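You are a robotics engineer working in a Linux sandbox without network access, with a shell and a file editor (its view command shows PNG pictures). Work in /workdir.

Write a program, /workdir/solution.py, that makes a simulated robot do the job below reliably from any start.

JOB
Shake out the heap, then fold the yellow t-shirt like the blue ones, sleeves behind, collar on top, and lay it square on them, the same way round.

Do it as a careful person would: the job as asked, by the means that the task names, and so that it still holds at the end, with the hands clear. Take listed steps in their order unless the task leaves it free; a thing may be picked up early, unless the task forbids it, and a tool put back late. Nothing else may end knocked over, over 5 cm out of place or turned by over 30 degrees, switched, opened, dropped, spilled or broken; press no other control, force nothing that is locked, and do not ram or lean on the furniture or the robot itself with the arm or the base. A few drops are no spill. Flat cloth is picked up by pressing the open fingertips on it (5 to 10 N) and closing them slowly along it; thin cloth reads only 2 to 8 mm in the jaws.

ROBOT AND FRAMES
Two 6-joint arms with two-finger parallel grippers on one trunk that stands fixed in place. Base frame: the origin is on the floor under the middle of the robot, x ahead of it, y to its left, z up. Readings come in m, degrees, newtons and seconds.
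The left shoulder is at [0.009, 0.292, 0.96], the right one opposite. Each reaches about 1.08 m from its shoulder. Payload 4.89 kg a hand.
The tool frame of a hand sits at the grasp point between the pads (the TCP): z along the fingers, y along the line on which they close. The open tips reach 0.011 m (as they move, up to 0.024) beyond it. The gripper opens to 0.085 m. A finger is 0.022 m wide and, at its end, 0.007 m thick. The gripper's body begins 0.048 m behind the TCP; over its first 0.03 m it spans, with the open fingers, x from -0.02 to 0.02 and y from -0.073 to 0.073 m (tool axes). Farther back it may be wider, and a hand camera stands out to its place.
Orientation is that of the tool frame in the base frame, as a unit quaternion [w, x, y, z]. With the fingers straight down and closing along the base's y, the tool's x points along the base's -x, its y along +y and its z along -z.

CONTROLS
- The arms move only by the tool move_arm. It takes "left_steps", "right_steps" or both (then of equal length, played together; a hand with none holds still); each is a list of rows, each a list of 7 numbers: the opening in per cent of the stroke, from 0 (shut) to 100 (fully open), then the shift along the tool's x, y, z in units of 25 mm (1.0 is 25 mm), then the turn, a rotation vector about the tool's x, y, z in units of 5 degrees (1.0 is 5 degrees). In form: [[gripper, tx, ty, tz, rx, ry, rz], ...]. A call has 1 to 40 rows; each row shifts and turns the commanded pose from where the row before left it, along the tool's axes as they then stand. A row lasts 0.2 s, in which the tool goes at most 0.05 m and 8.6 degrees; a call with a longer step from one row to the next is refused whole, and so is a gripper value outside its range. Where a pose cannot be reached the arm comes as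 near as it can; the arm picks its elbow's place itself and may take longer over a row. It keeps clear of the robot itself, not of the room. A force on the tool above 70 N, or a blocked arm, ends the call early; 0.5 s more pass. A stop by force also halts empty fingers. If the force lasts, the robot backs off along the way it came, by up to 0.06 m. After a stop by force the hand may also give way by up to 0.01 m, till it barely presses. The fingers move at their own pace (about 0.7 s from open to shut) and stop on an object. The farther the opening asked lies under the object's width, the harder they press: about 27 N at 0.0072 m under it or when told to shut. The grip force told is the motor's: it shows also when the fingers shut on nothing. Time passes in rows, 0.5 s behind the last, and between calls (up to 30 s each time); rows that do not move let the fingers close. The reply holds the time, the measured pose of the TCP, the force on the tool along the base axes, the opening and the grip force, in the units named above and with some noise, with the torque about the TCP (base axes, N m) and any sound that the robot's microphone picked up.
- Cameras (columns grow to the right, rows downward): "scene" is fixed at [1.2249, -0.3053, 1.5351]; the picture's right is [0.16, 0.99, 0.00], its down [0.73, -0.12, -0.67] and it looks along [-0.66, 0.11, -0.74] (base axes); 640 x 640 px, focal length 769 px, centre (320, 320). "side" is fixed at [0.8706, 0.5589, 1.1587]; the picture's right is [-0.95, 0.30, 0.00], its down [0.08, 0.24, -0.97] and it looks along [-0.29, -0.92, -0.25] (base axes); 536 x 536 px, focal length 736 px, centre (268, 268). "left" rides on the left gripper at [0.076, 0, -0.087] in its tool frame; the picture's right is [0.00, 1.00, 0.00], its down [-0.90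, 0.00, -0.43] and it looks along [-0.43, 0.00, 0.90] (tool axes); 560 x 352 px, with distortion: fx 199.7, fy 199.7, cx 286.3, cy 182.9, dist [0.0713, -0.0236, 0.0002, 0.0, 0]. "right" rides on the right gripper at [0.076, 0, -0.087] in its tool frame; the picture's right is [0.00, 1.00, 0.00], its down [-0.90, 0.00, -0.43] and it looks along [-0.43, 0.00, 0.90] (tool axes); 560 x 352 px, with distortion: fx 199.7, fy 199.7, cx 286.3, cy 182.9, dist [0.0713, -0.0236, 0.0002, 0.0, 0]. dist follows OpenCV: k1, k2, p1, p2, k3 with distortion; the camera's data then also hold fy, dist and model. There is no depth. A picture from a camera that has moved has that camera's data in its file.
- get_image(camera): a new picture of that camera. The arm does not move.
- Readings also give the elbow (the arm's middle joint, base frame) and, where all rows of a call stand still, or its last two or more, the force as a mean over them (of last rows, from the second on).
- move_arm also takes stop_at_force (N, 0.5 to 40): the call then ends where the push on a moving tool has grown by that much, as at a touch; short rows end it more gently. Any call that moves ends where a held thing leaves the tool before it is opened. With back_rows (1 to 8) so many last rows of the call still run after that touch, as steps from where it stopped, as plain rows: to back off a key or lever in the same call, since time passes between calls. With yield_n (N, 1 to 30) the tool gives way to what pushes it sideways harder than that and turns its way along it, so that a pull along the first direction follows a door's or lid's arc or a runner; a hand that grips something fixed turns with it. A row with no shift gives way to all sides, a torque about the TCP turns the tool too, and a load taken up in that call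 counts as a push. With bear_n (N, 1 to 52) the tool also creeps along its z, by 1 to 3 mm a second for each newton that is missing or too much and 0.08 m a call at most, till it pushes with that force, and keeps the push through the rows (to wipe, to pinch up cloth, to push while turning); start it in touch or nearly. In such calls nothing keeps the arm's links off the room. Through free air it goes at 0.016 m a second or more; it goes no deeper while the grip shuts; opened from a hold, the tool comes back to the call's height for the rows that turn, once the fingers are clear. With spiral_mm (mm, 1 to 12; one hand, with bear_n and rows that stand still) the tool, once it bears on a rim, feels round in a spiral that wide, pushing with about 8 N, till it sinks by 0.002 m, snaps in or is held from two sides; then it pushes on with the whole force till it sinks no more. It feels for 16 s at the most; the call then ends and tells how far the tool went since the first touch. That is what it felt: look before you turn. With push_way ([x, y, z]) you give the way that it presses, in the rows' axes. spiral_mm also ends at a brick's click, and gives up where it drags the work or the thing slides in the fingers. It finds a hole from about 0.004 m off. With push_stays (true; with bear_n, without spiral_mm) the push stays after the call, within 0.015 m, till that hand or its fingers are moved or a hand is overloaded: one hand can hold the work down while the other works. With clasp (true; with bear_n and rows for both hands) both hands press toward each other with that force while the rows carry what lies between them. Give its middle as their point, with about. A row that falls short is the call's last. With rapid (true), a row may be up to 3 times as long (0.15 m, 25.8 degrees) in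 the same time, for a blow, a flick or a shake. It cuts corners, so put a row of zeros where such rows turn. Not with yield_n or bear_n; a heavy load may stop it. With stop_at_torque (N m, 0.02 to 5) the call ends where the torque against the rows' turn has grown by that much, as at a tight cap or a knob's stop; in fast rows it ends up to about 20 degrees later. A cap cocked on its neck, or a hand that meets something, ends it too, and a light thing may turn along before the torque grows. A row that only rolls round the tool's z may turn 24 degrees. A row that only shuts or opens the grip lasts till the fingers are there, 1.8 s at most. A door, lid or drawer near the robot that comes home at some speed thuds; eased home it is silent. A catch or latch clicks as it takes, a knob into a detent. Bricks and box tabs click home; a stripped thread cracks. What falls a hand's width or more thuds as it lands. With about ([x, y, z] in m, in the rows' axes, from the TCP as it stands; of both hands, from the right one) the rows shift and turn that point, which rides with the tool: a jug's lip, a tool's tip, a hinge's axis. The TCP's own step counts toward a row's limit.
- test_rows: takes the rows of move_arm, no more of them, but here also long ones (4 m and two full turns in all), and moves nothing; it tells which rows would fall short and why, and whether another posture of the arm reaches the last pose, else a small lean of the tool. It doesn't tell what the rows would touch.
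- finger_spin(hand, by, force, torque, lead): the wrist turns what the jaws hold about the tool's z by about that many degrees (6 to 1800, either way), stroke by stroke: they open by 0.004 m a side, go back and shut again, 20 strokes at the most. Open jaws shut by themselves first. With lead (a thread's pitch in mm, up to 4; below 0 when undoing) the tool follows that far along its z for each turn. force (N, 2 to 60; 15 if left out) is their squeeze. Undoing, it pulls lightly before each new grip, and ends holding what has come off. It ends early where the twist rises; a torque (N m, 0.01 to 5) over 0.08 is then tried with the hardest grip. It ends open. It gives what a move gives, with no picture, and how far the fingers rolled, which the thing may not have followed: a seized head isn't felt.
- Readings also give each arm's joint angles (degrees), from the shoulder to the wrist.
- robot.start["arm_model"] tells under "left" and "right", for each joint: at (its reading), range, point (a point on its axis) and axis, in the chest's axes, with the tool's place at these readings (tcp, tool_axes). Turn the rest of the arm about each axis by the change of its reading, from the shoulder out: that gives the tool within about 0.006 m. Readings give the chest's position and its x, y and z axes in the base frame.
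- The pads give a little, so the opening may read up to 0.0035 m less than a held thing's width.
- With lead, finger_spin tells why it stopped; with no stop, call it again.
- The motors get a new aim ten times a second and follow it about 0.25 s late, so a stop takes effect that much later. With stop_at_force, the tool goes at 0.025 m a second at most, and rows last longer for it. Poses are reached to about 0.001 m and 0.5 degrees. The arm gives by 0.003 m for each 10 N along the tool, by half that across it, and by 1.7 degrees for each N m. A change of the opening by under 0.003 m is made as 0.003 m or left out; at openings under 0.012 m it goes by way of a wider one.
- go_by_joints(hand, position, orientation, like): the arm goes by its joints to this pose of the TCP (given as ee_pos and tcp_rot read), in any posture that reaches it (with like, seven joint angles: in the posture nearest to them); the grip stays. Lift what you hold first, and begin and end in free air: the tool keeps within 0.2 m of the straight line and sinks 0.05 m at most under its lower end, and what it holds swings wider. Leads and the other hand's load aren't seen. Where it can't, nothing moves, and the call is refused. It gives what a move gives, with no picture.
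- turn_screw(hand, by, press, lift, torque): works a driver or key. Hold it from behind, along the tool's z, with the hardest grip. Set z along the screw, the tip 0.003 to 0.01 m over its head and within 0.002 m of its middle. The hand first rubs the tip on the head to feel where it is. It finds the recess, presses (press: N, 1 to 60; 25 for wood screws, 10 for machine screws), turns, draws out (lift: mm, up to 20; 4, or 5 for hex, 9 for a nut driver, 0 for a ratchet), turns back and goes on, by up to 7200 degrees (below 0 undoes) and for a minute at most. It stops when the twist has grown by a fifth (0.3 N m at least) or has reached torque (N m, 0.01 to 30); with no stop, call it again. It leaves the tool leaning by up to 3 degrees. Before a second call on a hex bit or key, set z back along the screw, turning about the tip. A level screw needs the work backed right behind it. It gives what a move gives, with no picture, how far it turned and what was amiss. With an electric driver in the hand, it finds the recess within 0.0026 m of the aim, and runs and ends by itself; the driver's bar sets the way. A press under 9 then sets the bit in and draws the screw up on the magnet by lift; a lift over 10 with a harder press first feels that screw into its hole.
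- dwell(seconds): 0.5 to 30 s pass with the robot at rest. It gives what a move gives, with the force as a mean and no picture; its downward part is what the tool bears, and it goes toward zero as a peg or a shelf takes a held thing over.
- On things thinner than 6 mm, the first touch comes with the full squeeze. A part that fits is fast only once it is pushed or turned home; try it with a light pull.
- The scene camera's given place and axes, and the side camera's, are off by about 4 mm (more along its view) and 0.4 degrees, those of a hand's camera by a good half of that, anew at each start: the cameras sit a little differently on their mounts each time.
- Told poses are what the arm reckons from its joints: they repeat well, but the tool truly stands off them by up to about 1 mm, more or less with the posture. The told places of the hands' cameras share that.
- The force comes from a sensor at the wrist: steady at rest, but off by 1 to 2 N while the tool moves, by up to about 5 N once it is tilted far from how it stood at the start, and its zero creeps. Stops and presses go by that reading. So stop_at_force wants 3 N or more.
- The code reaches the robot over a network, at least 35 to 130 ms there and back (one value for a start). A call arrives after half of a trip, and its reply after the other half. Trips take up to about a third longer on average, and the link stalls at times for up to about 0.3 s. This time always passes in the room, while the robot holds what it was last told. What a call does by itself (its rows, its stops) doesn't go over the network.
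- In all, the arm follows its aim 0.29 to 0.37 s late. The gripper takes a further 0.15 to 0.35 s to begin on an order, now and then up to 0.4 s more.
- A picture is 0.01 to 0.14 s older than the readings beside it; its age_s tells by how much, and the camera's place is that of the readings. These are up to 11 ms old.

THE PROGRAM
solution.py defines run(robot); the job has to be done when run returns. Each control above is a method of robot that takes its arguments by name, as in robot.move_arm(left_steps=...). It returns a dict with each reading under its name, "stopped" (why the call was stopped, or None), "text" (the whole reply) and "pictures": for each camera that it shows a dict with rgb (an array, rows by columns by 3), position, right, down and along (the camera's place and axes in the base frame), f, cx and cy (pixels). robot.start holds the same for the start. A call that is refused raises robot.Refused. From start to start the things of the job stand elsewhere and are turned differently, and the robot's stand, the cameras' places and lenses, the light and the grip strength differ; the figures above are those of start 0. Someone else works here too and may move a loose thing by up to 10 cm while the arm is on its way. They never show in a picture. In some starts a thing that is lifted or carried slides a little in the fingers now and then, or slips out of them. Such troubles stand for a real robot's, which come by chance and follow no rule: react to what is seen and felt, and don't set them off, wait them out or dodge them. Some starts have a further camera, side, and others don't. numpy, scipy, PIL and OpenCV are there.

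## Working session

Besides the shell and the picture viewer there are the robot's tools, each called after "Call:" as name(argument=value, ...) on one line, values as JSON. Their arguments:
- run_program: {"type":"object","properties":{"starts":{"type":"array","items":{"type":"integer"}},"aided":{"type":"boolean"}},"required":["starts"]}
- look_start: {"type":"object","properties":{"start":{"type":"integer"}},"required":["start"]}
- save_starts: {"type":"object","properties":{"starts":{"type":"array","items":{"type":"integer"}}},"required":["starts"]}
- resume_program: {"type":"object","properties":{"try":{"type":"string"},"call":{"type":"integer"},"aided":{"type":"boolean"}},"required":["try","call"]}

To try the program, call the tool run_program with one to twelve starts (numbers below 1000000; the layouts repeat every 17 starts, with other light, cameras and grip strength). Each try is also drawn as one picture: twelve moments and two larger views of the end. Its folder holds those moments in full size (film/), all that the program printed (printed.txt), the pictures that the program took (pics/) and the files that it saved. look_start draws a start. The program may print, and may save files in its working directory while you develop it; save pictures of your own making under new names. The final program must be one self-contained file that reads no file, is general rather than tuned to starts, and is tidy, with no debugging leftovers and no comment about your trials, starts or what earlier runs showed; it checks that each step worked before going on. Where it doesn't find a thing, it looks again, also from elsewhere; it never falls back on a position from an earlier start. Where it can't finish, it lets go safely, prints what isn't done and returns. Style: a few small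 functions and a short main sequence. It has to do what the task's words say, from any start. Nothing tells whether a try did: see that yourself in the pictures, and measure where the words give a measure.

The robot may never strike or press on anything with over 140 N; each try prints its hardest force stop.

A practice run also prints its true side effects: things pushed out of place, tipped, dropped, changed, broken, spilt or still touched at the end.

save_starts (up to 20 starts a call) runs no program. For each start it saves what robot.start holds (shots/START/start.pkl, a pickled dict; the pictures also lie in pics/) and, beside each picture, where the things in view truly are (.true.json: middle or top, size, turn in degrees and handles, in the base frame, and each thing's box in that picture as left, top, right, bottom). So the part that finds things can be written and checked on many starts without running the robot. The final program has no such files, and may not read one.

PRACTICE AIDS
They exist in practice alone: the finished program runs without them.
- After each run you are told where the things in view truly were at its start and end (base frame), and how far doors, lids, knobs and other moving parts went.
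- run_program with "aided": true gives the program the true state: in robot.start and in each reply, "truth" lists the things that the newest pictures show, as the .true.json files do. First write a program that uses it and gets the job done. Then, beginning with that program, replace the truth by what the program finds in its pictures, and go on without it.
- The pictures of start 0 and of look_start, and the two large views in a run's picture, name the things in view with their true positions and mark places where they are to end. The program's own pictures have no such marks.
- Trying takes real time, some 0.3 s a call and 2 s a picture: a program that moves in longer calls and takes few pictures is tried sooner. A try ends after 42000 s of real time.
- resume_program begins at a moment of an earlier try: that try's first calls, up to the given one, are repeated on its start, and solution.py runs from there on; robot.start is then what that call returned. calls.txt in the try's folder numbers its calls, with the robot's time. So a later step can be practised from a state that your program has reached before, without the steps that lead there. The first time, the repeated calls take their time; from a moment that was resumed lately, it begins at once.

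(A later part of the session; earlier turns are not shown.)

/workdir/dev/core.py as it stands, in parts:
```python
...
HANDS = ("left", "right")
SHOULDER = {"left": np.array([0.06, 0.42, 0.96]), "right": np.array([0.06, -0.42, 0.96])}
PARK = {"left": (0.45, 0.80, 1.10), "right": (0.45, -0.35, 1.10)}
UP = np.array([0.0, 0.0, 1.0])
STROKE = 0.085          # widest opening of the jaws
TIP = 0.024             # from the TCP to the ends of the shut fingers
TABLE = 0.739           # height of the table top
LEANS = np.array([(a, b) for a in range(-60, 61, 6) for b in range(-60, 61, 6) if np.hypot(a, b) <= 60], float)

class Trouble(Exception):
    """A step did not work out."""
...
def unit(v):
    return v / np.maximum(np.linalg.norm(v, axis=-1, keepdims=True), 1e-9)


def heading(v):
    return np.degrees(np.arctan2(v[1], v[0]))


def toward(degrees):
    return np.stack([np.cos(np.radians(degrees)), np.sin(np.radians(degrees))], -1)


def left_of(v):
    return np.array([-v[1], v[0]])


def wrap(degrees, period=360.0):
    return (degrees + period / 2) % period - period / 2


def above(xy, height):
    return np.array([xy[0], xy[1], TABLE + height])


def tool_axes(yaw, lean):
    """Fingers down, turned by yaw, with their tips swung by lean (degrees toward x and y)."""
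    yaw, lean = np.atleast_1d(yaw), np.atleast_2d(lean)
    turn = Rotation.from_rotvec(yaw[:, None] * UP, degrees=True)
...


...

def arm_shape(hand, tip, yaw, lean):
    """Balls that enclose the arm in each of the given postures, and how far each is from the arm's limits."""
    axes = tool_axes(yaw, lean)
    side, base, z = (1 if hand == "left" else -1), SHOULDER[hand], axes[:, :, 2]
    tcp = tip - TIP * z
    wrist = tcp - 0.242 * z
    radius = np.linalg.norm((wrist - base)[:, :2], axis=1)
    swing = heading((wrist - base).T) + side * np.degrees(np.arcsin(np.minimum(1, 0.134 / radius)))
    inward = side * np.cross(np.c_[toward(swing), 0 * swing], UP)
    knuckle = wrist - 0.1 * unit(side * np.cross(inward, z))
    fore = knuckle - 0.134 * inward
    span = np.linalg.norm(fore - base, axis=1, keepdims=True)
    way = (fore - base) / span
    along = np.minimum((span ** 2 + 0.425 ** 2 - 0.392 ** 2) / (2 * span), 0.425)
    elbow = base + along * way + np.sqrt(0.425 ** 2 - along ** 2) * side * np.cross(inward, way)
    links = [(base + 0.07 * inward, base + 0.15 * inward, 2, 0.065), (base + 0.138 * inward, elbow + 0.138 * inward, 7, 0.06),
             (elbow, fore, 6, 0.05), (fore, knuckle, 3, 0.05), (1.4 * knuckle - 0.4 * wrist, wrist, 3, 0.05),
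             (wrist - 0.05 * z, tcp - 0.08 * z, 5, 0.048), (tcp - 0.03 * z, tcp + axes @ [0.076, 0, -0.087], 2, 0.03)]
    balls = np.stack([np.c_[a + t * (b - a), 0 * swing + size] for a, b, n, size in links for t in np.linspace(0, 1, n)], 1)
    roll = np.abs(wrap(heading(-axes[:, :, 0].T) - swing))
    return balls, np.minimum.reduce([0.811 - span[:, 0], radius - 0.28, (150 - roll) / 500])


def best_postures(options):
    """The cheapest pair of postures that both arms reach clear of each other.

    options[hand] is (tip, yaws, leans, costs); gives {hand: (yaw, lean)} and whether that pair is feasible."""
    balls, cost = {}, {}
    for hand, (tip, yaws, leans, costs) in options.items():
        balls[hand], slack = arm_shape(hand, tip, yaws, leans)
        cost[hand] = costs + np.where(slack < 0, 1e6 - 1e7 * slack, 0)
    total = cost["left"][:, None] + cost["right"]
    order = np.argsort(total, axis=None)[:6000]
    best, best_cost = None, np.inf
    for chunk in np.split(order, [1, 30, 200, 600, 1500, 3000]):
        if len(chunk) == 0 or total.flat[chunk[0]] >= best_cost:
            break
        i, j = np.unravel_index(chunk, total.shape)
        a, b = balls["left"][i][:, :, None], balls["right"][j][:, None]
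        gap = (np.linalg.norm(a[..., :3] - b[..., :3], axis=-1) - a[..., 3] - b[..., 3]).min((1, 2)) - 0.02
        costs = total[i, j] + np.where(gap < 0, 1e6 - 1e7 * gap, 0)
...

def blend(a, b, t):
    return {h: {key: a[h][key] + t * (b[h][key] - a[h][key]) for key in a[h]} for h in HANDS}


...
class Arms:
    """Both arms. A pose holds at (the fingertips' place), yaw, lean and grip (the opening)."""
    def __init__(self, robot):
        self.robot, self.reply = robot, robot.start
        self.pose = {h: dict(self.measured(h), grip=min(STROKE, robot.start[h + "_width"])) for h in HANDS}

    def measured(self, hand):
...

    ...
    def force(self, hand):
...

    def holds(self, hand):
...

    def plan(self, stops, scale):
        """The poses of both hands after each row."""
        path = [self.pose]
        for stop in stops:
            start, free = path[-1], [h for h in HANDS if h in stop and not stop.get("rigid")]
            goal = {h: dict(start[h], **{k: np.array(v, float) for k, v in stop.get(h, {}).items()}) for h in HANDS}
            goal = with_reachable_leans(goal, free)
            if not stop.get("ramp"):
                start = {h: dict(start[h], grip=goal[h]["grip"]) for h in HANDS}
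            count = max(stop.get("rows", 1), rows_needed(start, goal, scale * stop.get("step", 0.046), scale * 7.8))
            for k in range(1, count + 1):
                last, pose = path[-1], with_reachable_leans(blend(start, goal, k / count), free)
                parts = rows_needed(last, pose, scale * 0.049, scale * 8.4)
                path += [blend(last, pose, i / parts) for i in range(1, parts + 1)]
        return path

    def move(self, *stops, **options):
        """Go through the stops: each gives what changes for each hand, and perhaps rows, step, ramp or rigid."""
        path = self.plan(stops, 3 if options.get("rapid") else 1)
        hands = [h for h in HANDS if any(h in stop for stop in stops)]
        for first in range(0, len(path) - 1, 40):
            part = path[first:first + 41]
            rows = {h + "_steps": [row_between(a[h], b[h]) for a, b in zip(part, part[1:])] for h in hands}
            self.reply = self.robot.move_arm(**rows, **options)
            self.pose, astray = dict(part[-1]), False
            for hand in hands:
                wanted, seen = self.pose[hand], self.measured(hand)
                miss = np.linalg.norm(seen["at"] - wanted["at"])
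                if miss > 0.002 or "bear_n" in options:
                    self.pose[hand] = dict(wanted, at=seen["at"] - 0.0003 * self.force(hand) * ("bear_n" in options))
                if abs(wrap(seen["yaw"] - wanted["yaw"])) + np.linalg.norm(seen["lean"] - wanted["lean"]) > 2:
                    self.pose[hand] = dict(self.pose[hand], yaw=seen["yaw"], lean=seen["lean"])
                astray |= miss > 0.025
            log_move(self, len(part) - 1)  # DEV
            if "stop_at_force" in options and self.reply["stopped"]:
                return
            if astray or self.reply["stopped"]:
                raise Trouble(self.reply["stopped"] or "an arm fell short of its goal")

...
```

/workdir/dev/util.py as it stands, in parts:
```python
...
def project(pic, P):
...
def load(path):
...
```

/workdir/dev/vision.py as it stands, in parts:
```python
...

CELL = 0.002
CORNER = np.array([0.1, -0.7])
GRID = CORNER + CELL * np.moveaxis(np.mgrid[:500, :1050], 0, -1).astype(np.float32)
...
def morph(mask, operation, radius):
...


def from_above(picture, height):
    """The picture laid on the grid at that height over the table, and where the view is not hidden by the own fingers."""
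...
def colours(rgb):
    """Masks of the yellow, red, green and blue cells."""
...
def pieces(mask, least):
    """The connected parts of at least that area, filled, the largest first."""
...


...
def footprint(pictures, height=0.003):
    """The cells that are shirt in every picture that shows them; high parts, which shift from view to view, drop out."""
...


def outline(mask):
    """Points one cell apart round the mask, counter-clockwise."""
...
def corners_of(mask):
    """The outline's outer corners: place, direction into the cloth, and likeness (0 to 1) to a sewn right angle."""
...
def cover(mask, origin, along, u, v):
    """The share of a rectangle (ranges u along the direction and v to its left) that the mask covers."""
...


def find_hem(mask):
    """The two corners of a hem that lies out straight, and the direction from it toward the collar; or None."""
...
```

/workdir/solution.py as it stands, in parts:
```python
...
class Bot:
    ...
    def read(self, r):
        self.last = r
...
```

View /tmp/a.png

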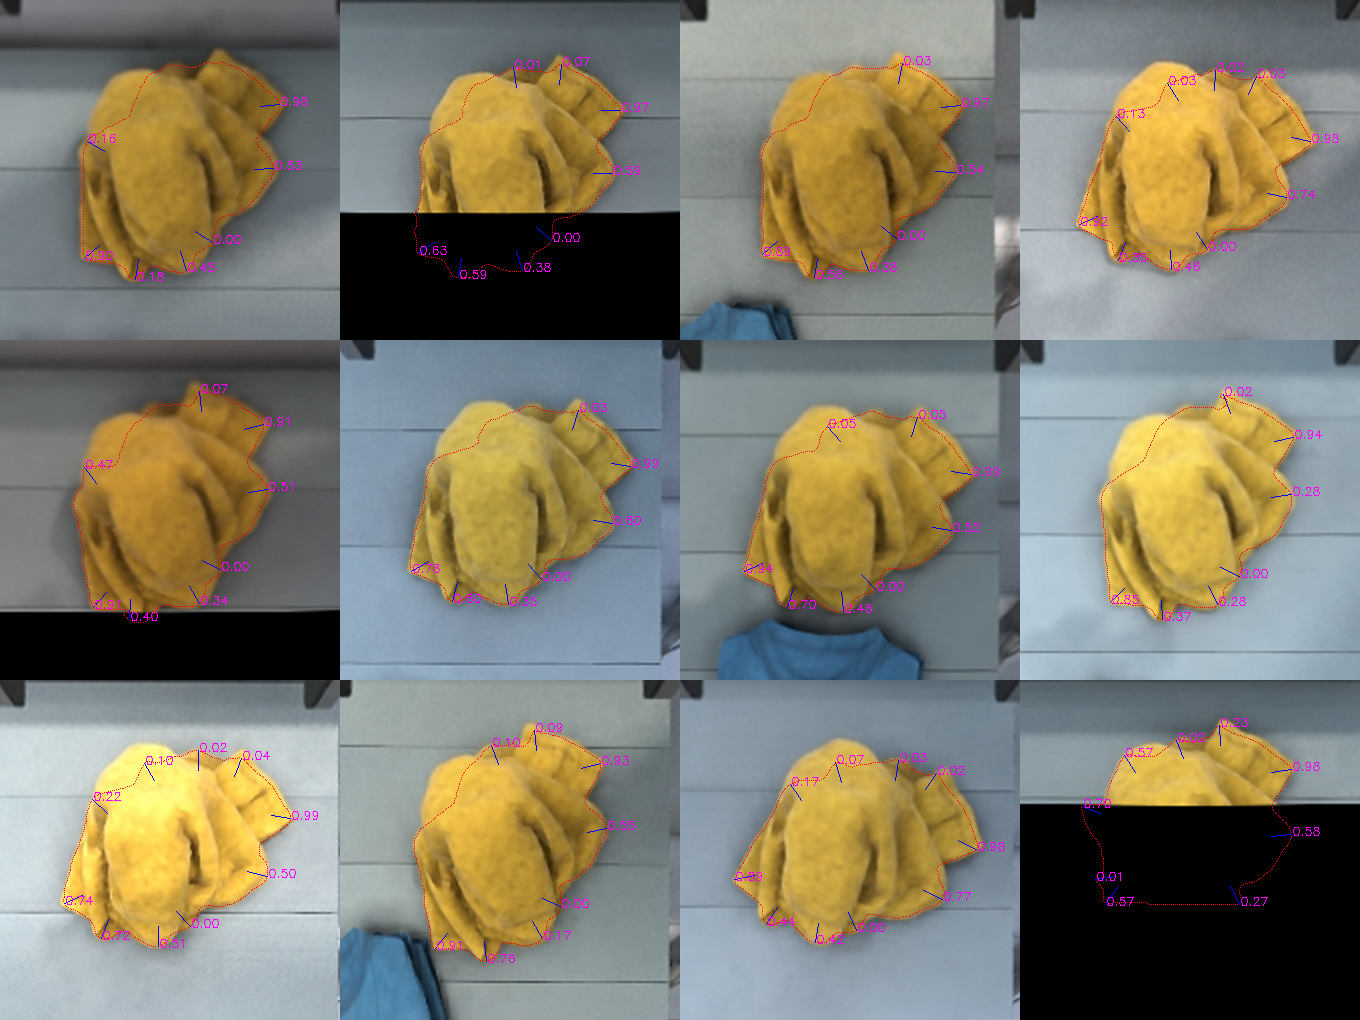

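```bash
cd /workdir/dev; python3 - <<'E'
s=open('core.py').read()
a=s.index("def arm_shape"); b=s.index("def blend")
s=s[:a]+'''def arm_shape(hand, tip, yaw, lean):
    """Balls (x, y, z, radius) that enclose the arm in each given posture, and how far each is from the arm's limits."""
    axes = tool_axes(yaw, lean)
    side, base, z = (1 if hand == "left" else -1), SHOULDER[hand], axes[:, :, 2]
    tcp = tip - TIP * z
    wrist = tcp - 0.242 * z
    radius = np.linalg.norm((wrist - base)[:, :2], axis=1)
    swing = heading((wrist - base).T) + side * np.degrees(np.arcsin(np.minimum(1, 0.134 / radius)))
    inward = side * np.cross(np.c_[toward(swing), 0 * swing], UP)
    knuckle = wrist - 0.1 * unit(side * np.cross(inward, z))
    fore = knuckle - 0.134 * inward
    span = np.linalg.norm(fore - base, axis=1, keepdims=True)
    way = (fore - base) / span
    along = np.minimum((span ** 2 + 0.425 ** 2 - 0.392 ** 2) / (2 * span), 0.425)
    elbow = base + along * way + np.sqrt(0.425 ** 2 - along ** 2) * side * np.cross(inward, way)
    links = [(base + 0.07 * inward, base + 0.15 * inward, 2, 0.065), (base + 0.138 * inward, elbow + 0.138 * inward, 7, 0.06),
             (elbow, fore, 6, 0.05), (fore, knuckle, 3, 0.05), (1.4 * knuckle - 0.4 * wrist, wrist, 3, 0.05)]
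    balls = [np.c_[a + t * (b - a), 0 * swing + size] for a, b, count, size in links for t in np.linspace(0, 1, count)]
    balls += [np.c_[tcp + axes @ ball[:3], 0 * swing + ball[3]] for ball in HAND_BALLS]
    roll = np.abs(wrap(heading(-axes[:, :, 0].T) - swing))
    return np.stack(balls, 1), np.minimum.reduce([0.811 - span[:, 0], radius - 0.28, (160 - roll) / 500])


def clearance(balls, blocks):
    """How far the balls stay from the table and from blocks (middle, direction, half sizes, top)."""
    gap = balls[..., 2] - TABLE
    for middle, along, half, top in blocks:
        beside = np.maximum(np.abs((balls[..., :2] - middle) @ np.c_[along, left_of(along)]) - half, 0)
        gap = np.minimum(gap, np.hypot(np.linalg.norm(beside, axis=-1), np.maximum(balls[..., 2] - top, 0)))
    return (gap - balls[..., 3]).min(-1) - 0.004


def best_postures(options, blocks):
    """The cheapest pair of postures that the arms reach clear of each other, and whether there is such a pair.

    options[hand] holds arrays of equal length under at, yaw, lean and cost."""
    balls, cost = {}, {}
    for hand, option in options.items():
        balls[hand], slack = arm_shape(hand, option["at"], option["yaw"], option["lean"])
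        slack = np.minimum(slack, clearance(balls[hand], blocks))
        cost[hand] = option["cost"] + np.where(slack < 0, 1e6 - 1e7 * slack, 0)
    total = cost["left"][:, None] + cost["right"]
    best, best_cost = None, np.inf
    for chunk in np.split(np.argsort(total, axis=None)[:4000], [1, 30, 200, 600, 1200, 2000, 3000]):
        if len(chunk) == 0 or total.flat[chunk[0]] >= best_cost:
            break
        i, j = np.unravel_index(chunk, total.shape)
        a, b = balls["left"][i][:, :, None], balls["right"][j][:, None]
        gap = (np.linalg.norm(a[..., :3] - b[..., :3], axis=-1) - a[..., 3] - b[..., 3]).min((1, 2)) - 0.02
        costs = total[i, j] + np.where(gap < 0, 1e6 - 1e7 * gap, 0)
        if costs.min() < best_cost:
            best, best_cost = dict(left=i[costs.argmin()], right=j[costs.argmin()]), costs.min()
    return {h: {key: options[h][key][k] for key in ("at", "yaw", "lean")} for h, k in best.items()}, best_cost < 1e6


def lean_options(pose, others=LEANS[:0]):
    leans = np.vstack([pose["lean"], others])
    count = len(leans)
    return dict(at=np.tile(pose["at"], (count, 1)), yaw=np.full(count, pose["yaw"]), lean=leans, cost=((leans - pose["lean"]) ** 2).sum(1))


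def with_reachable_leans(poses, free, blocks):
    """The poses, with the hands named in free leaned as little off their wish as reach and clearance allow."""
    for others in (LEANS[:0], LEANS):
        found, feasible = best_postures({h: lean_options(poses[h], others if h in free else LEANS[:0]) for h in HANDS}, blocks)
        if feasible:
            break
    if not feasible: log("   infeasible", {h: np.round(poses[h]["at"], 3) for h in HANDS})  # DEV
    return {hand: dict(poses[hand], lean=found[hand]["lean"]) for hand in HANDS}


'''+s[b:]
s=s.replace('''LEANS = np''','''HAND_BALLS = np.array([(0, 0, -0.19, 0.048), (0, 0, -0.145, 0.047), (0, 0, -0.1, 0.042), (0, 0.038, -0.055, 0.024),
                       (0, -0.038, -0.055, 0.024), (0, 0, -0.02, 0.018), (0.081, 0, -0.098, 0.026)])
LEANS = np''')
s=s.replace("self.robot, self.reply = robot, robot.start","self.robot, self.reply, self.blocks = robot, robot.start, []")
s=s.replace("with_reachable_leans(goal, free)","with_reachable_leans(goal, free, self.blocks)").replace("k / count), free)","k / count), free, self.blocks)")
s=s.replace('''yaw=seen["yaw"], lean=seen["lean"])''','''yaw=wanted["yaw"] + wrap(seen["yaw"] - wanted["yaw"]), lean=seen["lean"])''')
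s=s.replace('''    def plan(self''','''    def choose(self, options):
        """The best of the options for the hands named there; the other hand counts as parked."""
        parked = {h: lean_options(dict(at=PARK[h], yaw=0.0, lean=np.zeros(2))) for h in HANDS}
        found, feasible = best_postures({**parked, **options}, self.blocks)
        for hand, pose in found.items():
            outward = heading(pose["at"] - SHOULDER[hand]) + (10 if hand == "left" else -10)
            pose["yaw"] = outward + wrap(pose["yaw"] - outward)
        return found, feasible

    def plan(self''')
open('core.py','w').write(s)
E
cat >> vision.py <<'E'

def rectangle_of(mask):
    """Middle, direction of the long side, length and width of the smallest rectangle round the mask."""
    middle, size, angle = cv2.minAreaRect(outline(mask).astype(np.float32))
    return np.array(middle), toward(angle if size[0] > size[1] else angle + 90), max(size) + CELL, min(size) + CELL


def pile_in(picture):
    """The pile's middle, direction toward its collar, length and width; None unless the picture shows all of it."""
    rgb, seen = from_above(picture, PILE_HEIGHT)
    for piece in pieces(morph(colours(rgb)["blue"] & seen, cv2.MORPH_OPEN, 0.004), 0.025):
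        middle, along, length, width = rectangle_of(piece)
        if length < 0.3 and piece.sum() * CELL ** 2 > 0.8 * length * width and seen[morph(piece, cv2.MORPH_DILATE, 0.004)].all():
            shade = cv2.GaussianBlur(rgb.mean(-1), (0, 0), 1.2)
            lines = np.hypot(*np.gradient(shade))
            ends = [cover(lines, middle, s * along, (length / 2 - 0.07, length / 2 - 0.03), (-0.05, 0.05)) for s in (1, -1)]
            return dict(middle=middle, along=along if ends[0] > ends[1] else -along, length=length, width=width, ends=ends)
    return None

E
sed -i 's/^CELL = 0.002/PILE_HEIGHT = 0.042\nCELL = 0.002/' vision.py
cat > skills.py <<'E'

# ---------------------------------------------------------------- what the hands do

def view_options(hand, eye, target):
    """Postures that put the hand's camera at or near eye, with target in the free part of its picture."""
    options = []
    for short in (0.0, 0.04, 0.08, 0.14):
        place = eye + short * unit((SHOULDER[hand] - eye) * [1, 1, 0])
        aim = unit(target - place)
        for yaw in range(-180, 180, 30):
            lean = unit(aim[:2]) * np.degrees(np.arccos(-aim[2])) - 7 * toward(yaw)
            tip = place - tool_axes(yaw, lean)[0] @ [0.076, 0, -0.087 - TIP]
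            options.append((tip, yaw, lean, abs(yaw) + 5000 * short))
    return dict(zip(("at", "yaw", "lean", "cost"), map(np.array, zip(*options))))


def look(arms, target, **eyes):
    """Pictures of a place on the table from the given eyes, one for each hand named; the other hand parks."""
    poses, _ = arms.choose({hand: view_options(hand, eye, above(target, 0)) for hand, eye in eyes.items()})
    arms.move({hand: dict(pose, grip=STROKE) for hand, pose in poses.items()})
    return [arms.picture(hand) for hand in eyes]


def pinch_options(spot):
    """Postures with both fingertips level on the spot, closing along spot["across"] give or take spot["play"]."""
    options = []
    for turn in np.arange(-spot["play"], spot["play"] + 1, 10):
        for yaw in heading(spot["across"]) + turn + np.array([-90, 90]):
            for lean in range(-40, 41, 5):
                swing = lean * toward(yaw)
                edge = np.append(np.sign(lean) * 0.009 * np.cos(np.radians(lean)) * toward(yaw), 0.0095 * abs(np.sin(np.radians(lean))))
                cost = ((swing - spot.get("lean", 0)) ** 2).sum() + 0.2 * turn ** 2 + 0.2 * abs(wrap(yaw))
                options.append((above(spot["at"], spot["height"]) + edge, wrap(yaw), swing, cost))
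    return dict(zip(("at", "yaw", "lean", "cost"), map(np.array, zip(*options))))


def hover(arms, spots, height=0.09):
    """Bring the open fingers over the spots; gives the poses in which they will touch."""
    poses, feasible = arms.choose({hand: pinch_options(spot) for hand, spot in spots.items()})
    if not feasible:
        raise Trouble("the cloth lies out of reach")
    over = {hand: dict(poses[hand], at=poses[hand]["at"] + height * UP, grip=spot["opening"]) for hand, spot in spots.items()}
    idle = {hand: poses[hand] for hand in HANDS if hand not in spots and np.linalg.norm(arms.at(hand) - PARK[hand]) > 0.01}
    arms.move({**over, **idle})
    return {hand: poses[hand] for hand in spots}


def pinch(arms, spots, poses=None):
    """Press the open fingertips on the cloth and shut them slowly along it."""
    poses = poses or hover(arms, spots)
    arms.move({h: dict(p, at=p["at"] + 0.02 * UP) for h, p in poses.items()},
              dict({h: dict(at=p["at"] + 0.001 * UP) for h, p in poses.items()}, rows=2, rigid=True))
    shut = {h: dict(at=arms.at(h) + np.append(spots[h].get("slide", (0.0005, 0)), 0), grip=0.0) for h in poses}
    arms.move(dict(shut, rows=4, ramp=True, rigid=True), bear_n=V.get("press", 6))
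    arms.move(dict({h: dict(at=arms.at(h) + 0.012 * UP) for h in poses}, rigid=True))
    if not all(arms.holds(hand) for hand in poses):
        raise Trouble("the fingers shut on nothing")


def release(arms, hands, opening=0.03):
    """Open the fingers, and draw them back out of the cloth and up."""
    back = {h: arms.at(h) - 0.04 * tool_axes(arms.pose[h]["yaw"], arms.pose[h]["lean"])[0][:, 2] for h in hands}
    arms.move(dict({h: dict(at=arms.at(h) + 0.001 * UP, grip=opening) for h in hands}, rows=3, rigid=True),
              dict({h: dict(at=back[h]) for h in hands}, rows=2),
              {h: dict(at=back[h] + 0.06 * UP) for h in hands})


def abreast(x, y, height, span):
    return {hand: dict(at=above((x, y + side * span / 2), height), lean=(0, 0)) for hand, side in zip(HANDS, (1, -1))}


def span_of(arms):
    return np.linalg.norm(arms.at("left") - arms.at("right"))


def shake(arms, strokes=3):
    high = {h: dict(at=arms.at(h)) for h in HANDS}
    low = {h: dict(at=arms.at(h) - 0.12 * UP) for h in HANDS}
    arms.move(*[dict(pose, rigid=True) for _ in range(strokes) for pose in (low, low, high, high)], rapid=True)


def stretch(arms, most=0.56):
    """Draw the hands apart till the cloth between them is just taut."""
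    x, y, z = (arms.at("left") + arms.at("right")) / 2
    while span_of(arms) < most - 0.01:
        wide = {h: dict(at=p["at"]) for h, p in abreast(x, y, z - TABLE, most).items()}
        arms.move(dict(wide, step=0.01), stop_at_force=3)
        if arms.force("right")[1] - arms.force("left")[1] > 3:
            break
    return span_of(arms) - 0.015

E
cat > job.py <<'E'

# ---------------------------------------------------------------- the job

def survey(arms):
    pictures = look(arms, (0.6, -0.05), left=above((0.55, 0.3), 0.58), right=above((0.55, -0.15), 0.58))
    pile = next((p for p in map(pile_in, pictures[::-1]) if p), None)
    heap = GRID[footprint(pictures, 0.03)].mean(0)
    return pile, heap


def corner_spot(corner, inset=0.028, opening=0.034):
    return dict(at=corner["at"] + inset * corner["inward"], across=left_of(corner["inward"]), play=90, height=0.003, opening=opening)


def shake_out(arms, heap, lane):
    pictures = look(arms, heap, left=above(heap + (-0.08, 0.13), 0.33), right=above(heap + (-0.03, -0.15), 0.33))
    corners = corners_of(footprint(pictures))
    pair = max(((a, b) for a in corners for b in corners if a["at"][1] > b["at"][1]),
               key=lambda p: np.linalg.norm(p[0]["at"] - p[1]["at"]) * (0.5 + p[0]["likeness"]) * (0.5 + p[1]["likeness"]))
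    log("corners", pair)
    spots = {hand: corner_spot(corner) for hand, corner in zip(HANDS, pair)}
    poses = hover(arms, spots, 0.14)
    arms.picture("left"); arms.picture("right")
    pinch(arms, spots, poses)
    span = span_of(arms) + 0.06
    hang = abreast(0.58, lane, 0.48, span)
    for hand, corner, other in zip(HANDS, pair, (-90, 90)):
        hang[hand]["yaw"] = np.clip(arms.pose[hand]["yaw"] + wrap(other - heading(corner["inward"])), -90, 110)
    arms.move({h: dict(at=arms.at(h) + (-0.04, 0, 0.3)) for h in HANDS}, hang)
    span = stretch(arms)
    arms.move({h: dict(at=p["at"]) for h, p in abreast(0.58, lane, 0.48, span).items()})
    arms.picture("left")
    shake(arms)
    arms.move(abreast(0.66, lane, 0.33, span), abreast(0.3, lane, 0.035, span))
    release(arms, HANDS, 0.05)


def see_shirt(arms, place):
    picture, = look(arms, place, left=above(place + np.array([-0.07, 0]), 0.56))
    return footprint([picture]), picture


def lay_out(arms, lane):
    mask, _ = see_shirt(arms, np.array([0.45, lane]))
    hem = find_hem(mask)
    log("hem", hem)
    a, b, along = hem
    ends = sorted((a, b), key=lambda p: -p[1])
    spots = {}
    for hand, end, other in zip(HANDS, ends, ends[::-1]):
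        spots[hand] = corner_spot(dict(at=end, inward=unit(unit(other - end) + along)), V.get("hem_inset", 0.028))
        if V.get("hem") == "diag": spots[hand]["across"] = left_of(spots[hand]["across"])
        if V.get("hem") == "along": spots[hand]["across"] = along
        if V.get("hem") == "cross": spots[hand]["across"] = left_of(along)
    pinch(arms, spots)
    span = np.linalg.norm(a - b) - 0.05
    turn = wrap(90 - heading(ends[0] - ends[1]))
    hang = abreast(0.27, lane, 0.47, span)
    for hand in HANDS:
        hang[hand]["yaw"] = arms.pose[hand]["yaw"] + turn
    arms.move(abreast(arms.at("left")[0] - 0.08, lane, 0.25, span), hang)
    if V.get("shake2"):
        arms.move(abreast(0.27, lane, 0.56, span)); shake(arms, 2)
    arms.picture("left")
    end = V.get("end", 0.72)
    arms.move(dict(abreast(0.26, lane, 0.42, span), rows=2), dict(abreast(end - 0.06, lane, 0.035, span), step=0.04), dict(abreast(end, lane, 0.012, span), step=0.03))
    release(arms, HANDS)


def carry_over(arms, moves, tilt, rise=0.5):
    """Swing what the hands hold over to the given places, like turning a page."""
    start = {hand: dict(arms.pose[hand]) for hand in moves}
    stops = []
    for t in np.linspace(0, 1, 7)[1:]:
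        stop = dict(step=0.03)
        for hand, goal in moves.items():
            way = goal - start[hand]["at"]
            at = start[hand]["at"] + way * (1 - np.cos(np.pi * t)) / 2 + rise * np.linalg.norm(way) * np.sin(np.pi * t) * UP
            stop[hand] = dict(at=at, lean=(1 - t) * start[hand]["lean"] - t * tilt * unit(way[:2]))
        stops.append(stop)
    arms.move(*stops)


def fold_sides(arms, lane):
    mask, _ = see_shirt(arms, np.array([0.52, lane]))
    a, b, along = find_hem(mask)
    origin, half = (a + b) / 2, np.linalg.norm(a - b) / 2
    for k, side in enumerate((1, -1)):
        out = side * left_of(along)
        var = V["flaps"][k]
        u, v = (GRID[mask] - origin) @ along, (GRID[mask] - origin) @ out
        sleeve = v > half + 0.02
        su, sv = (u[sleeve].mean(), np.percentile(v[sleeve], 60)) if sleeve.sum() > 100 else (0.33, half - 0.01)
        log("side", side, var, "len", u.max(), "sleeve", su, sv, "tip", v.max())
        inset = 0.013 if var["close"] == "par" else 0.012
        places = dict(S=(su, sv), H=(0.035, half - inset), M=(0.2, half - inset), Q=(0.09, half - inset), P=(0.25, half - inset))
        for group in var["seq"].split("-"):
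            spots, goals = {}, {}
            for name in group:
                hand = "left" if len(group) == 1 or (name == "S") == (side == -1) else "right"
                pu, pv = places[name]
                spot = dict(at=origin + pu * along + pv * out, play=0, height=0.003, opening=0.03)
                if var["close"] == "par":
                    spot.update(across=along, lean=-var.get("pre", 0) * out)
                    land = 2 * 0.0915 - pv
                else:
                    spot.update(across=out, slide=-0.013 * out)
                    land = 2 * 0.0915 - (pv - 0.013)
                spots[hand], goals[hand] = spot, above(origin + pu * along + land * out, var.get("drop", 0.015))
            pinch(arms, spots)
            carry_over(arms, goals, var["tilt"], var.get("rise", 0.42))
            release(arms, list(spots))
            see_shirt(arms, np.array([0.52, lane]))


def run(robot):
    setup(robot)  # DEV
    arms = Arms(robot)
    try:
        pile, heap = survey(arms)
        log("pile", pile, "heap", heap)
        half = np.array([pile["length"], pile["width"]]) / 2
        arms.blocks = [(pile["middle"], pile["along"], half, TABLE + PILE_HEIGHT)]
        lane = max(0.2, pile["middle"][1] + half @ np.abs([pile["along"][1], pile["along"][0]]) + 0.18)
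        lane = max(lane, min(0.5, lane + 0.06))
        log("lane", lane)
        shake_out(arms, heap, lane)
        lay_out(arms, lane)
        fold_sides(arms, lane)
    except Trouble as trouble:
        print("trouble", trouble)
        arms.picture("left"); arms.picture("scene")
E
cat > devlog.py <<'E'

# ---------------------------------------------------------------- DEV
import time as _time, json as _json
V = {}
_T0 = _time.time()
_LOG = []
def log(*a):
    _LOG.append(" ".join(str(x) for x in a))
    if V.get("echo"): print(_LOG[-1])
    else: open("log.txt", "w").write("\n".join(_LOG) + "\n")
def log_move(arms, n):
    r = arms.reply
    extra = [l for l in r["text"].split("\n") if ("short" in l or "sound" in l or "heard" in l or "left the" in l)]
    log(f"[{_time.time()-_T0:5.0f}s {r['clock']:6.1f}] {n:2d}r", *(f"{h[0]}:{np.round(arms.measured(h)['at'],3).tolist()} y{arms.pose[h]['yaw']:.0f} l{np.round(arms.pose[h]['lean']).astype(int).tolist()} w{1000*r[h+'_width']:.1f} F{r[h+'_ft_force']}" for h in HANDS), r["stopped"] or "", *extra)
def log_picture(r, cam):
    for t in r.get("truth", []):
        if "yellow" in t["name"]: log("   truth", cam, {k: v for k, v in t.items() if k not in ("name", "box")}); break
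    else: log("   pic", cam)
def setup(robot):
    np.set_printoptions(precision=3, suppress=True)
    key = tuple(np.round(robot.start["left_ee_pos"][:2], 2))
    s = min(SIGN, key=lambda k: np.linalg.norm(np.array(SIGN[k]) - robot.start["left_ee_pos"][:2]))
    V.update(VARIANTS.get(s, {}))
    log("layout", s, V)
SIGN = {0:(0.5544,0.0778),1:(0.5102,0.2322),2:(0.6504,0.2972),3:(0.5465,0.1252),4:(0.5397,0.1503),5:(0.5306,0.1812),6:(0.6447,0.352),7:(0.5521,0.0964),8:(0.5938,0.4006),9:(0.5279,0.1879),10:(0.6365,0.1334),11:(0.5311,0.1792),12:(0.5865,0.2935),13:(0.5302,0.1823),14:(0.5795,0.2581),15:(0.6367,0.1787),16:(0.4794,0.3541)}
E
cat > variants.py <<'E'
def F(seq, close, tilt, **k): return dict(seq=seq, close=close, tilt=tilt, **k)
VARIANTS = {
 0: dict(flaps=[F("SH","par",40), F("SH","perp",40)]),
 7: dict(flaps=[F("SH","perp",0), F("SH","par",0)], hem="diag", shake2=1),
 1: dict(flaps=[F("S-H","par",40), F("S-H","perp",40)], hem="along"),
 2: dict(flaps=[F("H-S","par",40), F("H-S","perp",40)], hem="cross"),
 4: dict(flaps=[F("P-Q","par",45, pre=30), F("P-Q","perp",45)], shake2=1),
 5: dict(flaps=[F("S-Q","perp",0), F("S-Q","par",0)], hem="diag"),
 8: dict(flaps=[F("M-S","perp",45), F("M-S","par",45, pre=30)], hem="along", shake2=1),
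 9: dict(flaps=[F("S-Q","par",50, pre=30), F("S-Q","perp",50)], hem="cross", shake2=1),
 10: dict(flaps=[F("Q-S","perp",45), F("Q-S","par",45, pre=30)], hem="diag"),
 12: dict(flaps=[F("S-H","perp",45, rise=0.5), F("S-H","par",45, rise=0.5)]),
 15: dict(flaps=[F("SQ","par",30, rise=0.5), F("SQ","perp",30, rise=0.5)], hem="cross"),
 16: dict(flaps=[F("S-Q","par",40, rise=0.3), F("S-Q","perp",40, rise=0.3)], end=0.70),
}
E
cat > build.sh <<'E'
cd /workdir/dev; cat core.py vision.py skills.py job.py devlog.py variants.py > ../solution.py
E
cat > mock2.py <<'E'
"""offline dry run with flat decals for the cloth"""
import pickle, json, sys, time, numpy as np, cv2
from scipy.spatial.transform import Rotation as Rot
class Refused(Exception): pass
HALF=np.array([(0,.16),(.28,.16),(.25,.21),(.335,.245),(.40,.15),(.43,.06),(.415,0)])
FLAT=np.vstack([HALF,HALF[-2::-1]*[1,-1]])
FLOP=np.array([(0,.16),(.22,.16),(.24,.22),(.29,.22),(.29,-.22),(.24,-.22),(.22,-.16),(0,-.16)])
class Mock:
    Refused=Refused
    def __init__(s,n,mod):
        s.start=pickle.load(open(f'/workdir/shots/{n}/start.pkl','rb')); s.mod=mod
        seen={}
        for c in ['scene','left','right','side']:
            for th in json.load(open(f'/workdir/shots/{n}/pics/000_{c}.true.json'))['things']: seen[(th['name'],tuple(th['centre']))]=th
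        s.th=list(seen.values()); s.r=dict(s.start); s.r['pictures']={}
        y=s.th[0]; c=np.array(y['centre'][:2]); oc=np.array(y['own_corners'])[:,:2]
        d=(oc[2]-oc[3])/np.linalg.norm(oc[2]-oc[3]); n_=np.array([-d[1],d[0]]); A=oc[2]+.025*d; B=oc[3]-.025*d
        s.poly=np.array([A,A-.06*d+.06*n_,A-.1*d+.09*n_,B+.1*d+.09*n_,B+.06*d+.06*n_,B,B+.06*d-.06*n_,B+.1*d-.09*n_,A-.1*d-.09*n_,A-.06*d-.06*n_]); s.releases=0
        s.pile=[t for t in s.th if 'blue' in t['name']][0]; s.collar=None
    def move_arm(s,left_steps=None,right_steps=None,rapid=False,**kw):
        r=dict(s.r); r['stopped']=None; rel=False
        for h,rows in (('left',left_steps),('right',right_steps)):
            if not rows: continue
            assert len(rows)<=40
            p=np.array(r[h+'_ee_pos']); R=Rot.from_quat(np.roll(r[h+'_tcp_rot'],-1)).as_matrix()
            if 'stop_at_force' in kw: rows=rows[:max(1,len(rows)-7)]; r['stopped']='force'
            r[h+'_ft_force']=[0,(-3 if h=='left' else 3)*('stop_at_force' in kw),0]
            for i,row in enumerate(rows):
                k=3 if rapid else 1
                assert np.linalg.norm(row[1:4])<=2*k and np.linalg.norm(row[4:])*5<=8.6*k and 0<=row[0]<=100,row
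                p=p+R@np.array(row[1:4])*0.025; R=R@Rot.from_rotvec(np.array(row[4:])*5,degrees=True).as_matrix()
            if r[h+'_width']<0.005 and rows[-1][0]>10: rel=True
            r[h+'_width']=max(0.004,rows[-1][0]*0.00085)
            r[h+'_ee_pos']=p.tolist(); r[h+'_tcp_rot']=np.roll(Rot.from_matrix(R).as_quat(),1).tolist(); n=len(rows)
        if rel: s.released((np.array(s.r['left_ee_pos'])+s.r['right_ee_pos'])[:2]/2)
        r['clock']+=0.2*n+0.6; s.r=r; return r
    def released(s,m):
        s.releases+=1
        if s.releases==1: s.poly=FLOP*[-1,1]+m+[0.29,0]
        if s.releases==2: s.origin=m+[0.025,0]; s.poly=FLAT*[-1,1]+s.origin
        if s.releases>2 and 'mock_release' in s.mod: s.mod['mock_release'](s)
    def get_image(s,camera):
        if camera not in('left','right'): return dict(s.r,pictures={camera:s.start['pictures'][camera]})
        p=np.array(s.r[camera+'_ee_pos']); R=Rot.from_quat(np.roll(s.r[camera+'_tcp_rot'],-1)).as_matrix()
        pic=dict(s.start['pictures'][camera],position=p+R@[.076,0,-.087],right=R@[0,1,0],down=R@[-.9023,0,-.4311],along=R@[-.4311,0,.9023])
        im=np.full((352,560,3),(130,150,155),np.uint8)
        from util import project
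        def draw(poly,z,col):
            pts=np.vstack([np.linspace(a,b,20) for a,b in zip(poly,np.roll(poly,-1,0))])
            u,v=project(pic,np.c_[pts,np.full(len(pts),z)])
            ok=u>-9e3
            if ok.sum()>2: cv2.fillPoly(im,[np.rint(np.c_[u,v][ok]*16).astype(np.int32)],col,cv2.LINE_AA,4)
        a=np.radians(s.pile['yaw']+90); M=np.array([[np.cos(a),np.sin(a)],[-np.sin(a),np.cos(a)]])
        draw(np.array([(-.115,-.095),(.115,-.095),(.115,.095),(-.115,.095)])@M+s.pile['centre'][:2],.782,(60,125,185))
        draw(np.array([(.06,-.04),(.07,-.04),(.07,.04),(.06,.04)])@M+s.pile['centre'][:2],.782,(40,95,150))
        draw(s.poly,getattr(s,'z',.742),(220,170,50)); pic['rgb']=im
        return dict(s.r,pictures={camera:pic})
if __name__=='__main__':
    for n in sys.argv[1:]:
        mod={}; exec(open('/workdir/solution.py').read(),mod)
        if 'V' in mod: mod['V']['echo']=True
        t=time.time(); m=Mock(int(n),mod); print('START',n); mod['run'](m); print('END clock',round(m.r['clock']),'cpu',round(time.time()-t,1))
E
sh build.sh; python3 mock2.py 16 | cut -c1-200; python3 mock2.py 0 7 1 2 4 5 8 9 10 12 15 2>&1| grep "START\|infeas\|trouble\|END\|Error\|lane" | cut -c1-150 | awk '/infeas/{n++; if(n>3) next} !/infeas/{n=0} {print}'
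```

```text
START 16
layout 16 {'echo': True, 'flaps': [{'seq': 'S-Q', 'close': 'par', 'tilt': 40, 'rise': 0.3}, {'seq': 'S-Q', 'close': 'perp', 'tilt': 40, 'rise': 0.3}], 'end': 0.7}
[    0s    1.8]  6r l:[0.621, 0.242, 1.221] y0 l[-3, -31] w85.0 F[0, 0, 0] r:[0.622, -0.131, 1.207] y-0 l[-2, 10] w85.0 F[0, 0, 0] 
   pic left
   pic right
pile {'middle': array([0.56 , 0.265]), 'along': array([0.927, 0.375]), 'length': 0.23681036722660065, 'width': 0.19573610615730286, 'ends': [np.float32(2.3037589), np.float32(0.0)]} heap [0.811 0.164]
lane 0.5800851341399298
[    0s    4.2]  9r l:[0.818, 0.256, 0.974] y-0 l[6, -21] w85.0 F[0, 0, 0] r:[0.853, 0.061, 0.965] y-0 l[-2, 24] w85.0 F[0, 0, 0] 
   pic left
   pic right
corners ({'at': array([0.737, 0.259]), 'inward': array([ 0.695, -0.719]), 'likeness': np.float64(0.8910432940549664)}, {'at': array([0.912, 0.078]), 'inward': array([-0.707,  0.707]), 'likeness': np.f
[    1s    6.2]  7r l:[0.756, 0.239, 0.882] y-46 l[0, 0] w34.0 F[0, 0, 0] r:[0.901, 0.097, 0.885] y-5 l[24, 0] w34.0 F[0, 0, 0] 
   pic left
   pic right
[    1s    7.8]  5r l:[0.756, 0.239, 0.743] y-46 l[0, 0] w34.0 F[0, 0, 0] r:[0.901, 0.097, 0.746] y-5 l[20, -2] w34.0 F[0, 0, 0] 
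[    1s    9.2]  4r l:[0.757, 0.239, 0.743] y-46 l[0, 0] w4.0 F[0, 0, 0] r:[0.901, 0.097, 0.746] y-5 l[20, -2] w4.0 F[0, 0, 0] 
[    1s   10.0]  1r l:[0.757, 0.239, 0.755] y-46 l[0, 0] w4.0 F[0, 0, 0] r:[0.901, 0.097, 0.758] y-5 l[20, -2] w4.0 F[0, 0, 0] 
[    1s   14.4] 19r l:[0.58, 0.711, 1.219] y-90 l[0, 0] w4.0 F[0, 0, 0] r:[0.58, 0.449, 1.219] y-50 l[30, 42] w4.0 F[0, 0, 0] 
[    1s   16.6] 15r l:[0.58, 0.791, 1.219] y-90 l[0, 0] w4.0 F[0, -3, 0] r:[0.58, 0.369, 1.219] y-50 l[30, 42] w4.0 F[0, 3, 0] force
[    1s   17.4]  1r l:[0.58, 0.783, 1.219] y-90 l[0, 0] w4.0 F[0, 0, 0] r:[0.58, 0.377, 1.219] y-50 l[30, 42] w4.0 F[0, 0, 0] 
   pic left
[    1s   20.4] 12r l:[0.58, 0.783, 1.219] y-90 l[0, 0] w4.0 F[0, 0, 0] r:[0.58, 0.377, 1.219] y-50 l[30, 42] w4.0 F[0, 0, 0] 
[    1s   24.0] 15r l:[0.3, 0.783, 0.774] y-90 l[-6, 6] w4.0 F[0, 0, 0] r:[0.3, 0.377, 0.774] y-50 l[-12, 0] w4.0 F[0, 0, 0] 
[    1s   26.0]  7r l:[0.304, 0.779, 0.874] y-90 l[-12, 6] w50.0 F[0, 0, 0] r:[0.308, 0.377, 0.873] y-50 l[-18, -6] w50.0 F[0, 0, 0] 
[    1s   30.0] 17r l:[0.456, 0.58, 1.188] y0 l[0, 0] w85.0 F[0, 0, 0] r:[0.45, -0.35, 1.1] y-0 l[0, 0] w85.0 F[0, 0, 0] 
   pic left
hem (array([0.595, 0.418]), array([0.596, 0.739]), array([-1.   ,  0.003]))
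[    1s   34.4] 19r l:[0.576, 0.719, 0.832] y45 l[0, 0] w34.0 F[0, 0, 0] r:[0.576, 0.446, 0.836] y85 l[2, 25] w34.0 F[0, 0, 0] 
[    1s   35.8]  4r l:[0.576, 0.719, 0.743] y45 l[0, 0] w34.0 F[0, 0, 0] r:[0.576, 0.446, 0.747] y85 l[2, 25] w34.0 F[0, 0, 0] 
[    1s   37.2]  4r l:[0.577, 0.719, 0.743] y45 l[0, 0] w4.0 F[0, 0, 0] r:[0.577, 0.446, 0.747] y85 l[2, 25] w4.0 F[0, 0, 0] 
[    1s   38.0]  1r l:[0.577, 0.719, 0.755] y45 l[0, 0] w4.0 F[0, 0, 0] r:[0.577, 0.446, 0.759] y85 l[2, 25] w4.0 F[0, 0, 0] 
[    1s   41.2] 13r l:[0.27, 0.715, 1.209] y45 l[-12, 0] w4.0 F[0, 0, 0] r:[0.27, 0.445, 1.209] y85 l[-12, 30] w4.0 F[0, 0, 0] 
   pic left
   infeasible {'left': array([0.7  , 0.715, 0.751]), 'right': array([0.7  , 0.445, 0.751])}
   infeasible {'left': array([0.68 , 0.715, 0.759]), 'right': array([0.68 , 0.445, 0.759])}
   infeasible {'left': array([0.7  , 0.715, 0.751]), 'right': array([0.7  , 0.445, 0.751])}
[    1s   45.6] 19r l:[0.7, 0.715, 0.751] y45 l[0, 0] w4.0 F[0, 0, 0] r:[0.7, 0.445, 0.751] y85 l[30, 30] w4.0 F[0, 0, 0] 
   infeasible {'left': array([0.7  , 0.715, 0.752]), 'right': array([0.7  , 0.445, 0.752])}
   infeasible {'left': array([0.7  , 0.715, 0.751]), 'right': array([0.7  , 0.445, 0.751])}
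   infeasible {'left': array([0.7  , 0.715, 0.752]), 'right': array([0.7  , 0.445, 0.752])}
   infeasible {'left': array([0.7  , 0.715, 0.752]), 'right': array([0.7  , 0.445, 0.752])}
[    1s   47.6]  7r l:[0.7, 0.715, 0.851] y45 l[0, 0] w30.0 F[0, 0, 0] r:[0.681, 0.426, 0.841] y85 l[30, 30] w30.0 F[0, 0, 0] 
[    2s   52.0] 19r l:[0.526, 0.58, 1.188] y0 l[0, 0] w85.0 F[0, 0, 0] r:[0.45, -0.35, 1.1] y0 l[0, 0] w85.0 F[0, 0, 0] 
   pic left
side 1 {'seq': 'S-Q', 'close': 'par', 'tilt': 40, 'rise': 0.3} len 0.4228127314342944 sleeve 0.31319212000142876 0.20978003201146395 tip 0.2457742471020873
[    2s   55.0] 12r l:[0.406, 0.364, 0.832] y-90 l[0, 0] w30.0 F[0, 0, 0] r:[0.45, -0.35, 1.1] y0 l[0, 0] w85.0 F[0, 0, 0] 
[    2s   56.4]  4r l:[0.406, 0.364, 0.743] y-90 l[0, 0] w30.0 F[0, 0, 0] r:[0.45, -0.35, 1.1] y0 l[0, 0] w85.0 F[0, 0, 0] 
[    2s   57.8]  4r l:[0.406, 0.364, 0.743] y-90 l[0, 0] w4.0 F[0, 0, 0] r:[0.45, -0.35, 1.1] y0 l[0, 0] w85.0 F[0, 0, 0] 
[    2s   58.6]  1r l:[0.406, 0.364, 0.755] y-90 l[0, 0] w4.0 F[0, 0, 0] r:[0.45, -0.35, 1.1] y0 l[0, 0] w85.0 F[0, 0, 0] 
[    2s   62.0] 14r l:[0.405, 0.601, 0.754] y-90 l[0, -40] w4.0 F[0, 0, 0] r:[0.45, -0.35, 1.1] y0 l[0, 0] w85.0 F[0, 0, 0] 
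[    2s   64.0]  7r l:[0.405, 0.626, 0.845] y-90 l[0, -40] w30.0 F[0, 0, 0] r:[0.45, -0.35, 1.1] y0 l[0, 0] w85.0 F[0, 0, 0] 
[    2s   67.2] 13r l:[0.526, 0.58, 1.188] y0 l[0, 0] w85.0 F[0, 0, 0] r:[0.45, -0.35, 1.1] y-0 l[0, 0] w85.0 F[0, 0, 0] 
   pic left
[    2s   70.2] 12r l:[0.629, 0.426, 0.832] y-90 l[0, 0] w30.0 F[0, 0, 0] r:[0.45, -0.35, 1.1] y-0 l[0, 0] w85.0 F[0, 0, 0] 
[    2s   71.6]  4r l:[0.629, 0.426, 0.743] y-90 l[0, 0] w30.0 F[0, 0, 0] r:[0.45, -0.35, 1.1] y-0 l[0, 0] w85.0 F[0, 0, 0] 
[    2s   73.0]  4r l:[0.629, 0.426, 0.743] y-90 l[0, 0] w4.0 F[0, 0, 0] r:[0.45, -0.35, 1.1] y-0 l[0, 0] w85.0 F[0, 0, 0] 
[    2s   73.8]  1r l:[0.629, 0.426, 0.755] y-90 l[0, 0] w4.0 F[0, 0, 0] r:[0.45, -0.35, 1.1] y-0 l[0, 0] w85.0 F[0, 0, 0] 
[    2s   76.0]  8r l:[0.629, 0.539, 0.754] y-90 l[0, -40] w4.0 F[0, 0, 0] r:[0.45, -0.35, 1.1] y-0 l[0, 0] w85.0 F[0, 0, 0] 
[    2s   78.0]  7r l:[0.629, 0.564, 0.845] y-90 l[0, -40] w30.0 F[0, 0, 0] r:[0.45, -0.35, 1.1] y-0 l[0, 0] w85.0 F[0, 0, 0] 
[    2s   81.2] 13r l:[0.526, 0.58, 1.188] y0 l[0, 0] w85.0 F[0, 0, 0] r:[0.45, -0.35, 1.1] y-0 l[0, 0] w85.0 F[0, 0, 0] 
   pic left
side -1 {'seq': 'S-Q', 'close': 'perp', 'tilt': 40, 'rise': 0.3} len 0.4228127314342944 sleeve 0.3130351694687342 0.21018717676436594 tip 0.24622805476294313
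[    2s   83.8] 10r l:[0.405, 0.784, 0.832] y0 l[0, 0] w30.0 F[0, 0, 0] r:[0.45, -0.35, 1.1] y-0 l[0, 0] w85.0 F[0, 0, 0] 
[    2s   85.2]  4r l:[0.405, 0.784, 0.743] y0 l[0, 0] w30.0 F[0, 0, 0] r:[0.45, -0.35, 1.1] y-0 l[0, 0] w85.0 F[0, 0, 0] 
[    2s   86.6]  4r l:[0.405, 0.771, 0.743] y0 l[0, 0] w4.0 F[0, 0, 0] r:[0.45, -0.35, 1.1] y-0 l[0, 0] w85.0 F[0, 0, 0] 
[    2s   87.4]  1r l:[0.405, 0.771, 0.755] y0 l[0, 0] w4.0 F[0, 0, 0] r:[0.45, -0.35, 1.1] y-0 l[0, 0] w85.0 F[0, 0, 0] 
[    2s   90.4] 12r l:[0.406, 0.56, 0.754] y0 l[0, 40] w4.0 F[0, 0, 0] r:[0.45, -0.35, 1.1] y-0 l[0, 0] w85.0 F[0, 0, 0] 
[    2s   92.4]  7r l:[0.406, 0.534, 0.845] y0 l[0, 40] w30.0 F[0, 0, 0] r:[0.45, -0.35, 1.1] y-0 l[0, 0] w85.0 F[0, 0, 0] 
[    2s   94.8]  9r l:[0.526, 0.58, 1.188] y0 l[0, 0] w85.0 F[0, 0, 0] r:[0.45, -0.35, 1.1] y-0 l[0, 0] w85.0 F[0, 0, 0] 
   pic left
[    2s   97.2]  9r l:[0.629, 0.723, 0.832] y0 l[0, 0] w30.0 F[0, 0, 0] r:[0.45, -0.35, 1.1] y-0 l[0, 0] w85.0 F[0, 0, 0] 
[    2s   98.6]  4r l:[0.629, 0.723, 0.743] y0 l[0, 0] w30.0 F[0, 0, 0] r:[0.45, -0.35, 1.1] y-0 l[0, 0] w85.0 F[0, 0, 0] 
[    2s  100.0]  4r l:[0.629, 0.71, 0.743] y0 l[0, 0] w4.0 F[0, 0, 0] r:[0.45, -0.35, 1.1] y-0 l[0, 0] w85.0 F[0, 0, 0] 
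[    2s  100.8]  1r l:[0.629, 0.71, 0.755] y0 l[0, 0] w4.0 F[0, 0, 0] r:[0.45, -0.35, 1.1] y-0 l[0, 0] w85.0 F[0, 0, 0] 
[    2s  102.6]  6r l:[0.629, 0.621, 0.754] y0 l[0, 40] w4.0 F[0, 0, 0] r:[0.45, -0.35, 1.1] y-0 l[0, 0] w85.0 F[0, 0, 0] 
[    2s  104.6]  7r l:[0.629, 0.596, 0.845] y0 l[0, 40] w30.0 F[0, 0, 0] r:[0.45, -0.35, 1.1] y-0 l[0, 0] w85.0 F[0, 0, 0] 
[    2s  106.8]  8r l:[0.526, 0.58, 1.188] y0 l[0, 0] w85.0 F[0, 0, 0] r:[0.45, -0.35, 1.1] y-0 l[0, 0] w85.0 F[0, 0, 0] 
   pic left
END clock 107 cpu 2.5
START 0
lane 0.26
trouble the cloth lies out of reach
END clock 67 cpu 1.7
START 7
    t=time.time(); m=Mock(int(n),mod); print('START',n); mod['run'](m); print('END clock',round(m.r['clock']),'cpu',round(time.time()-t,1))
TypeError: 'NoneType' object is not subscriptable
```

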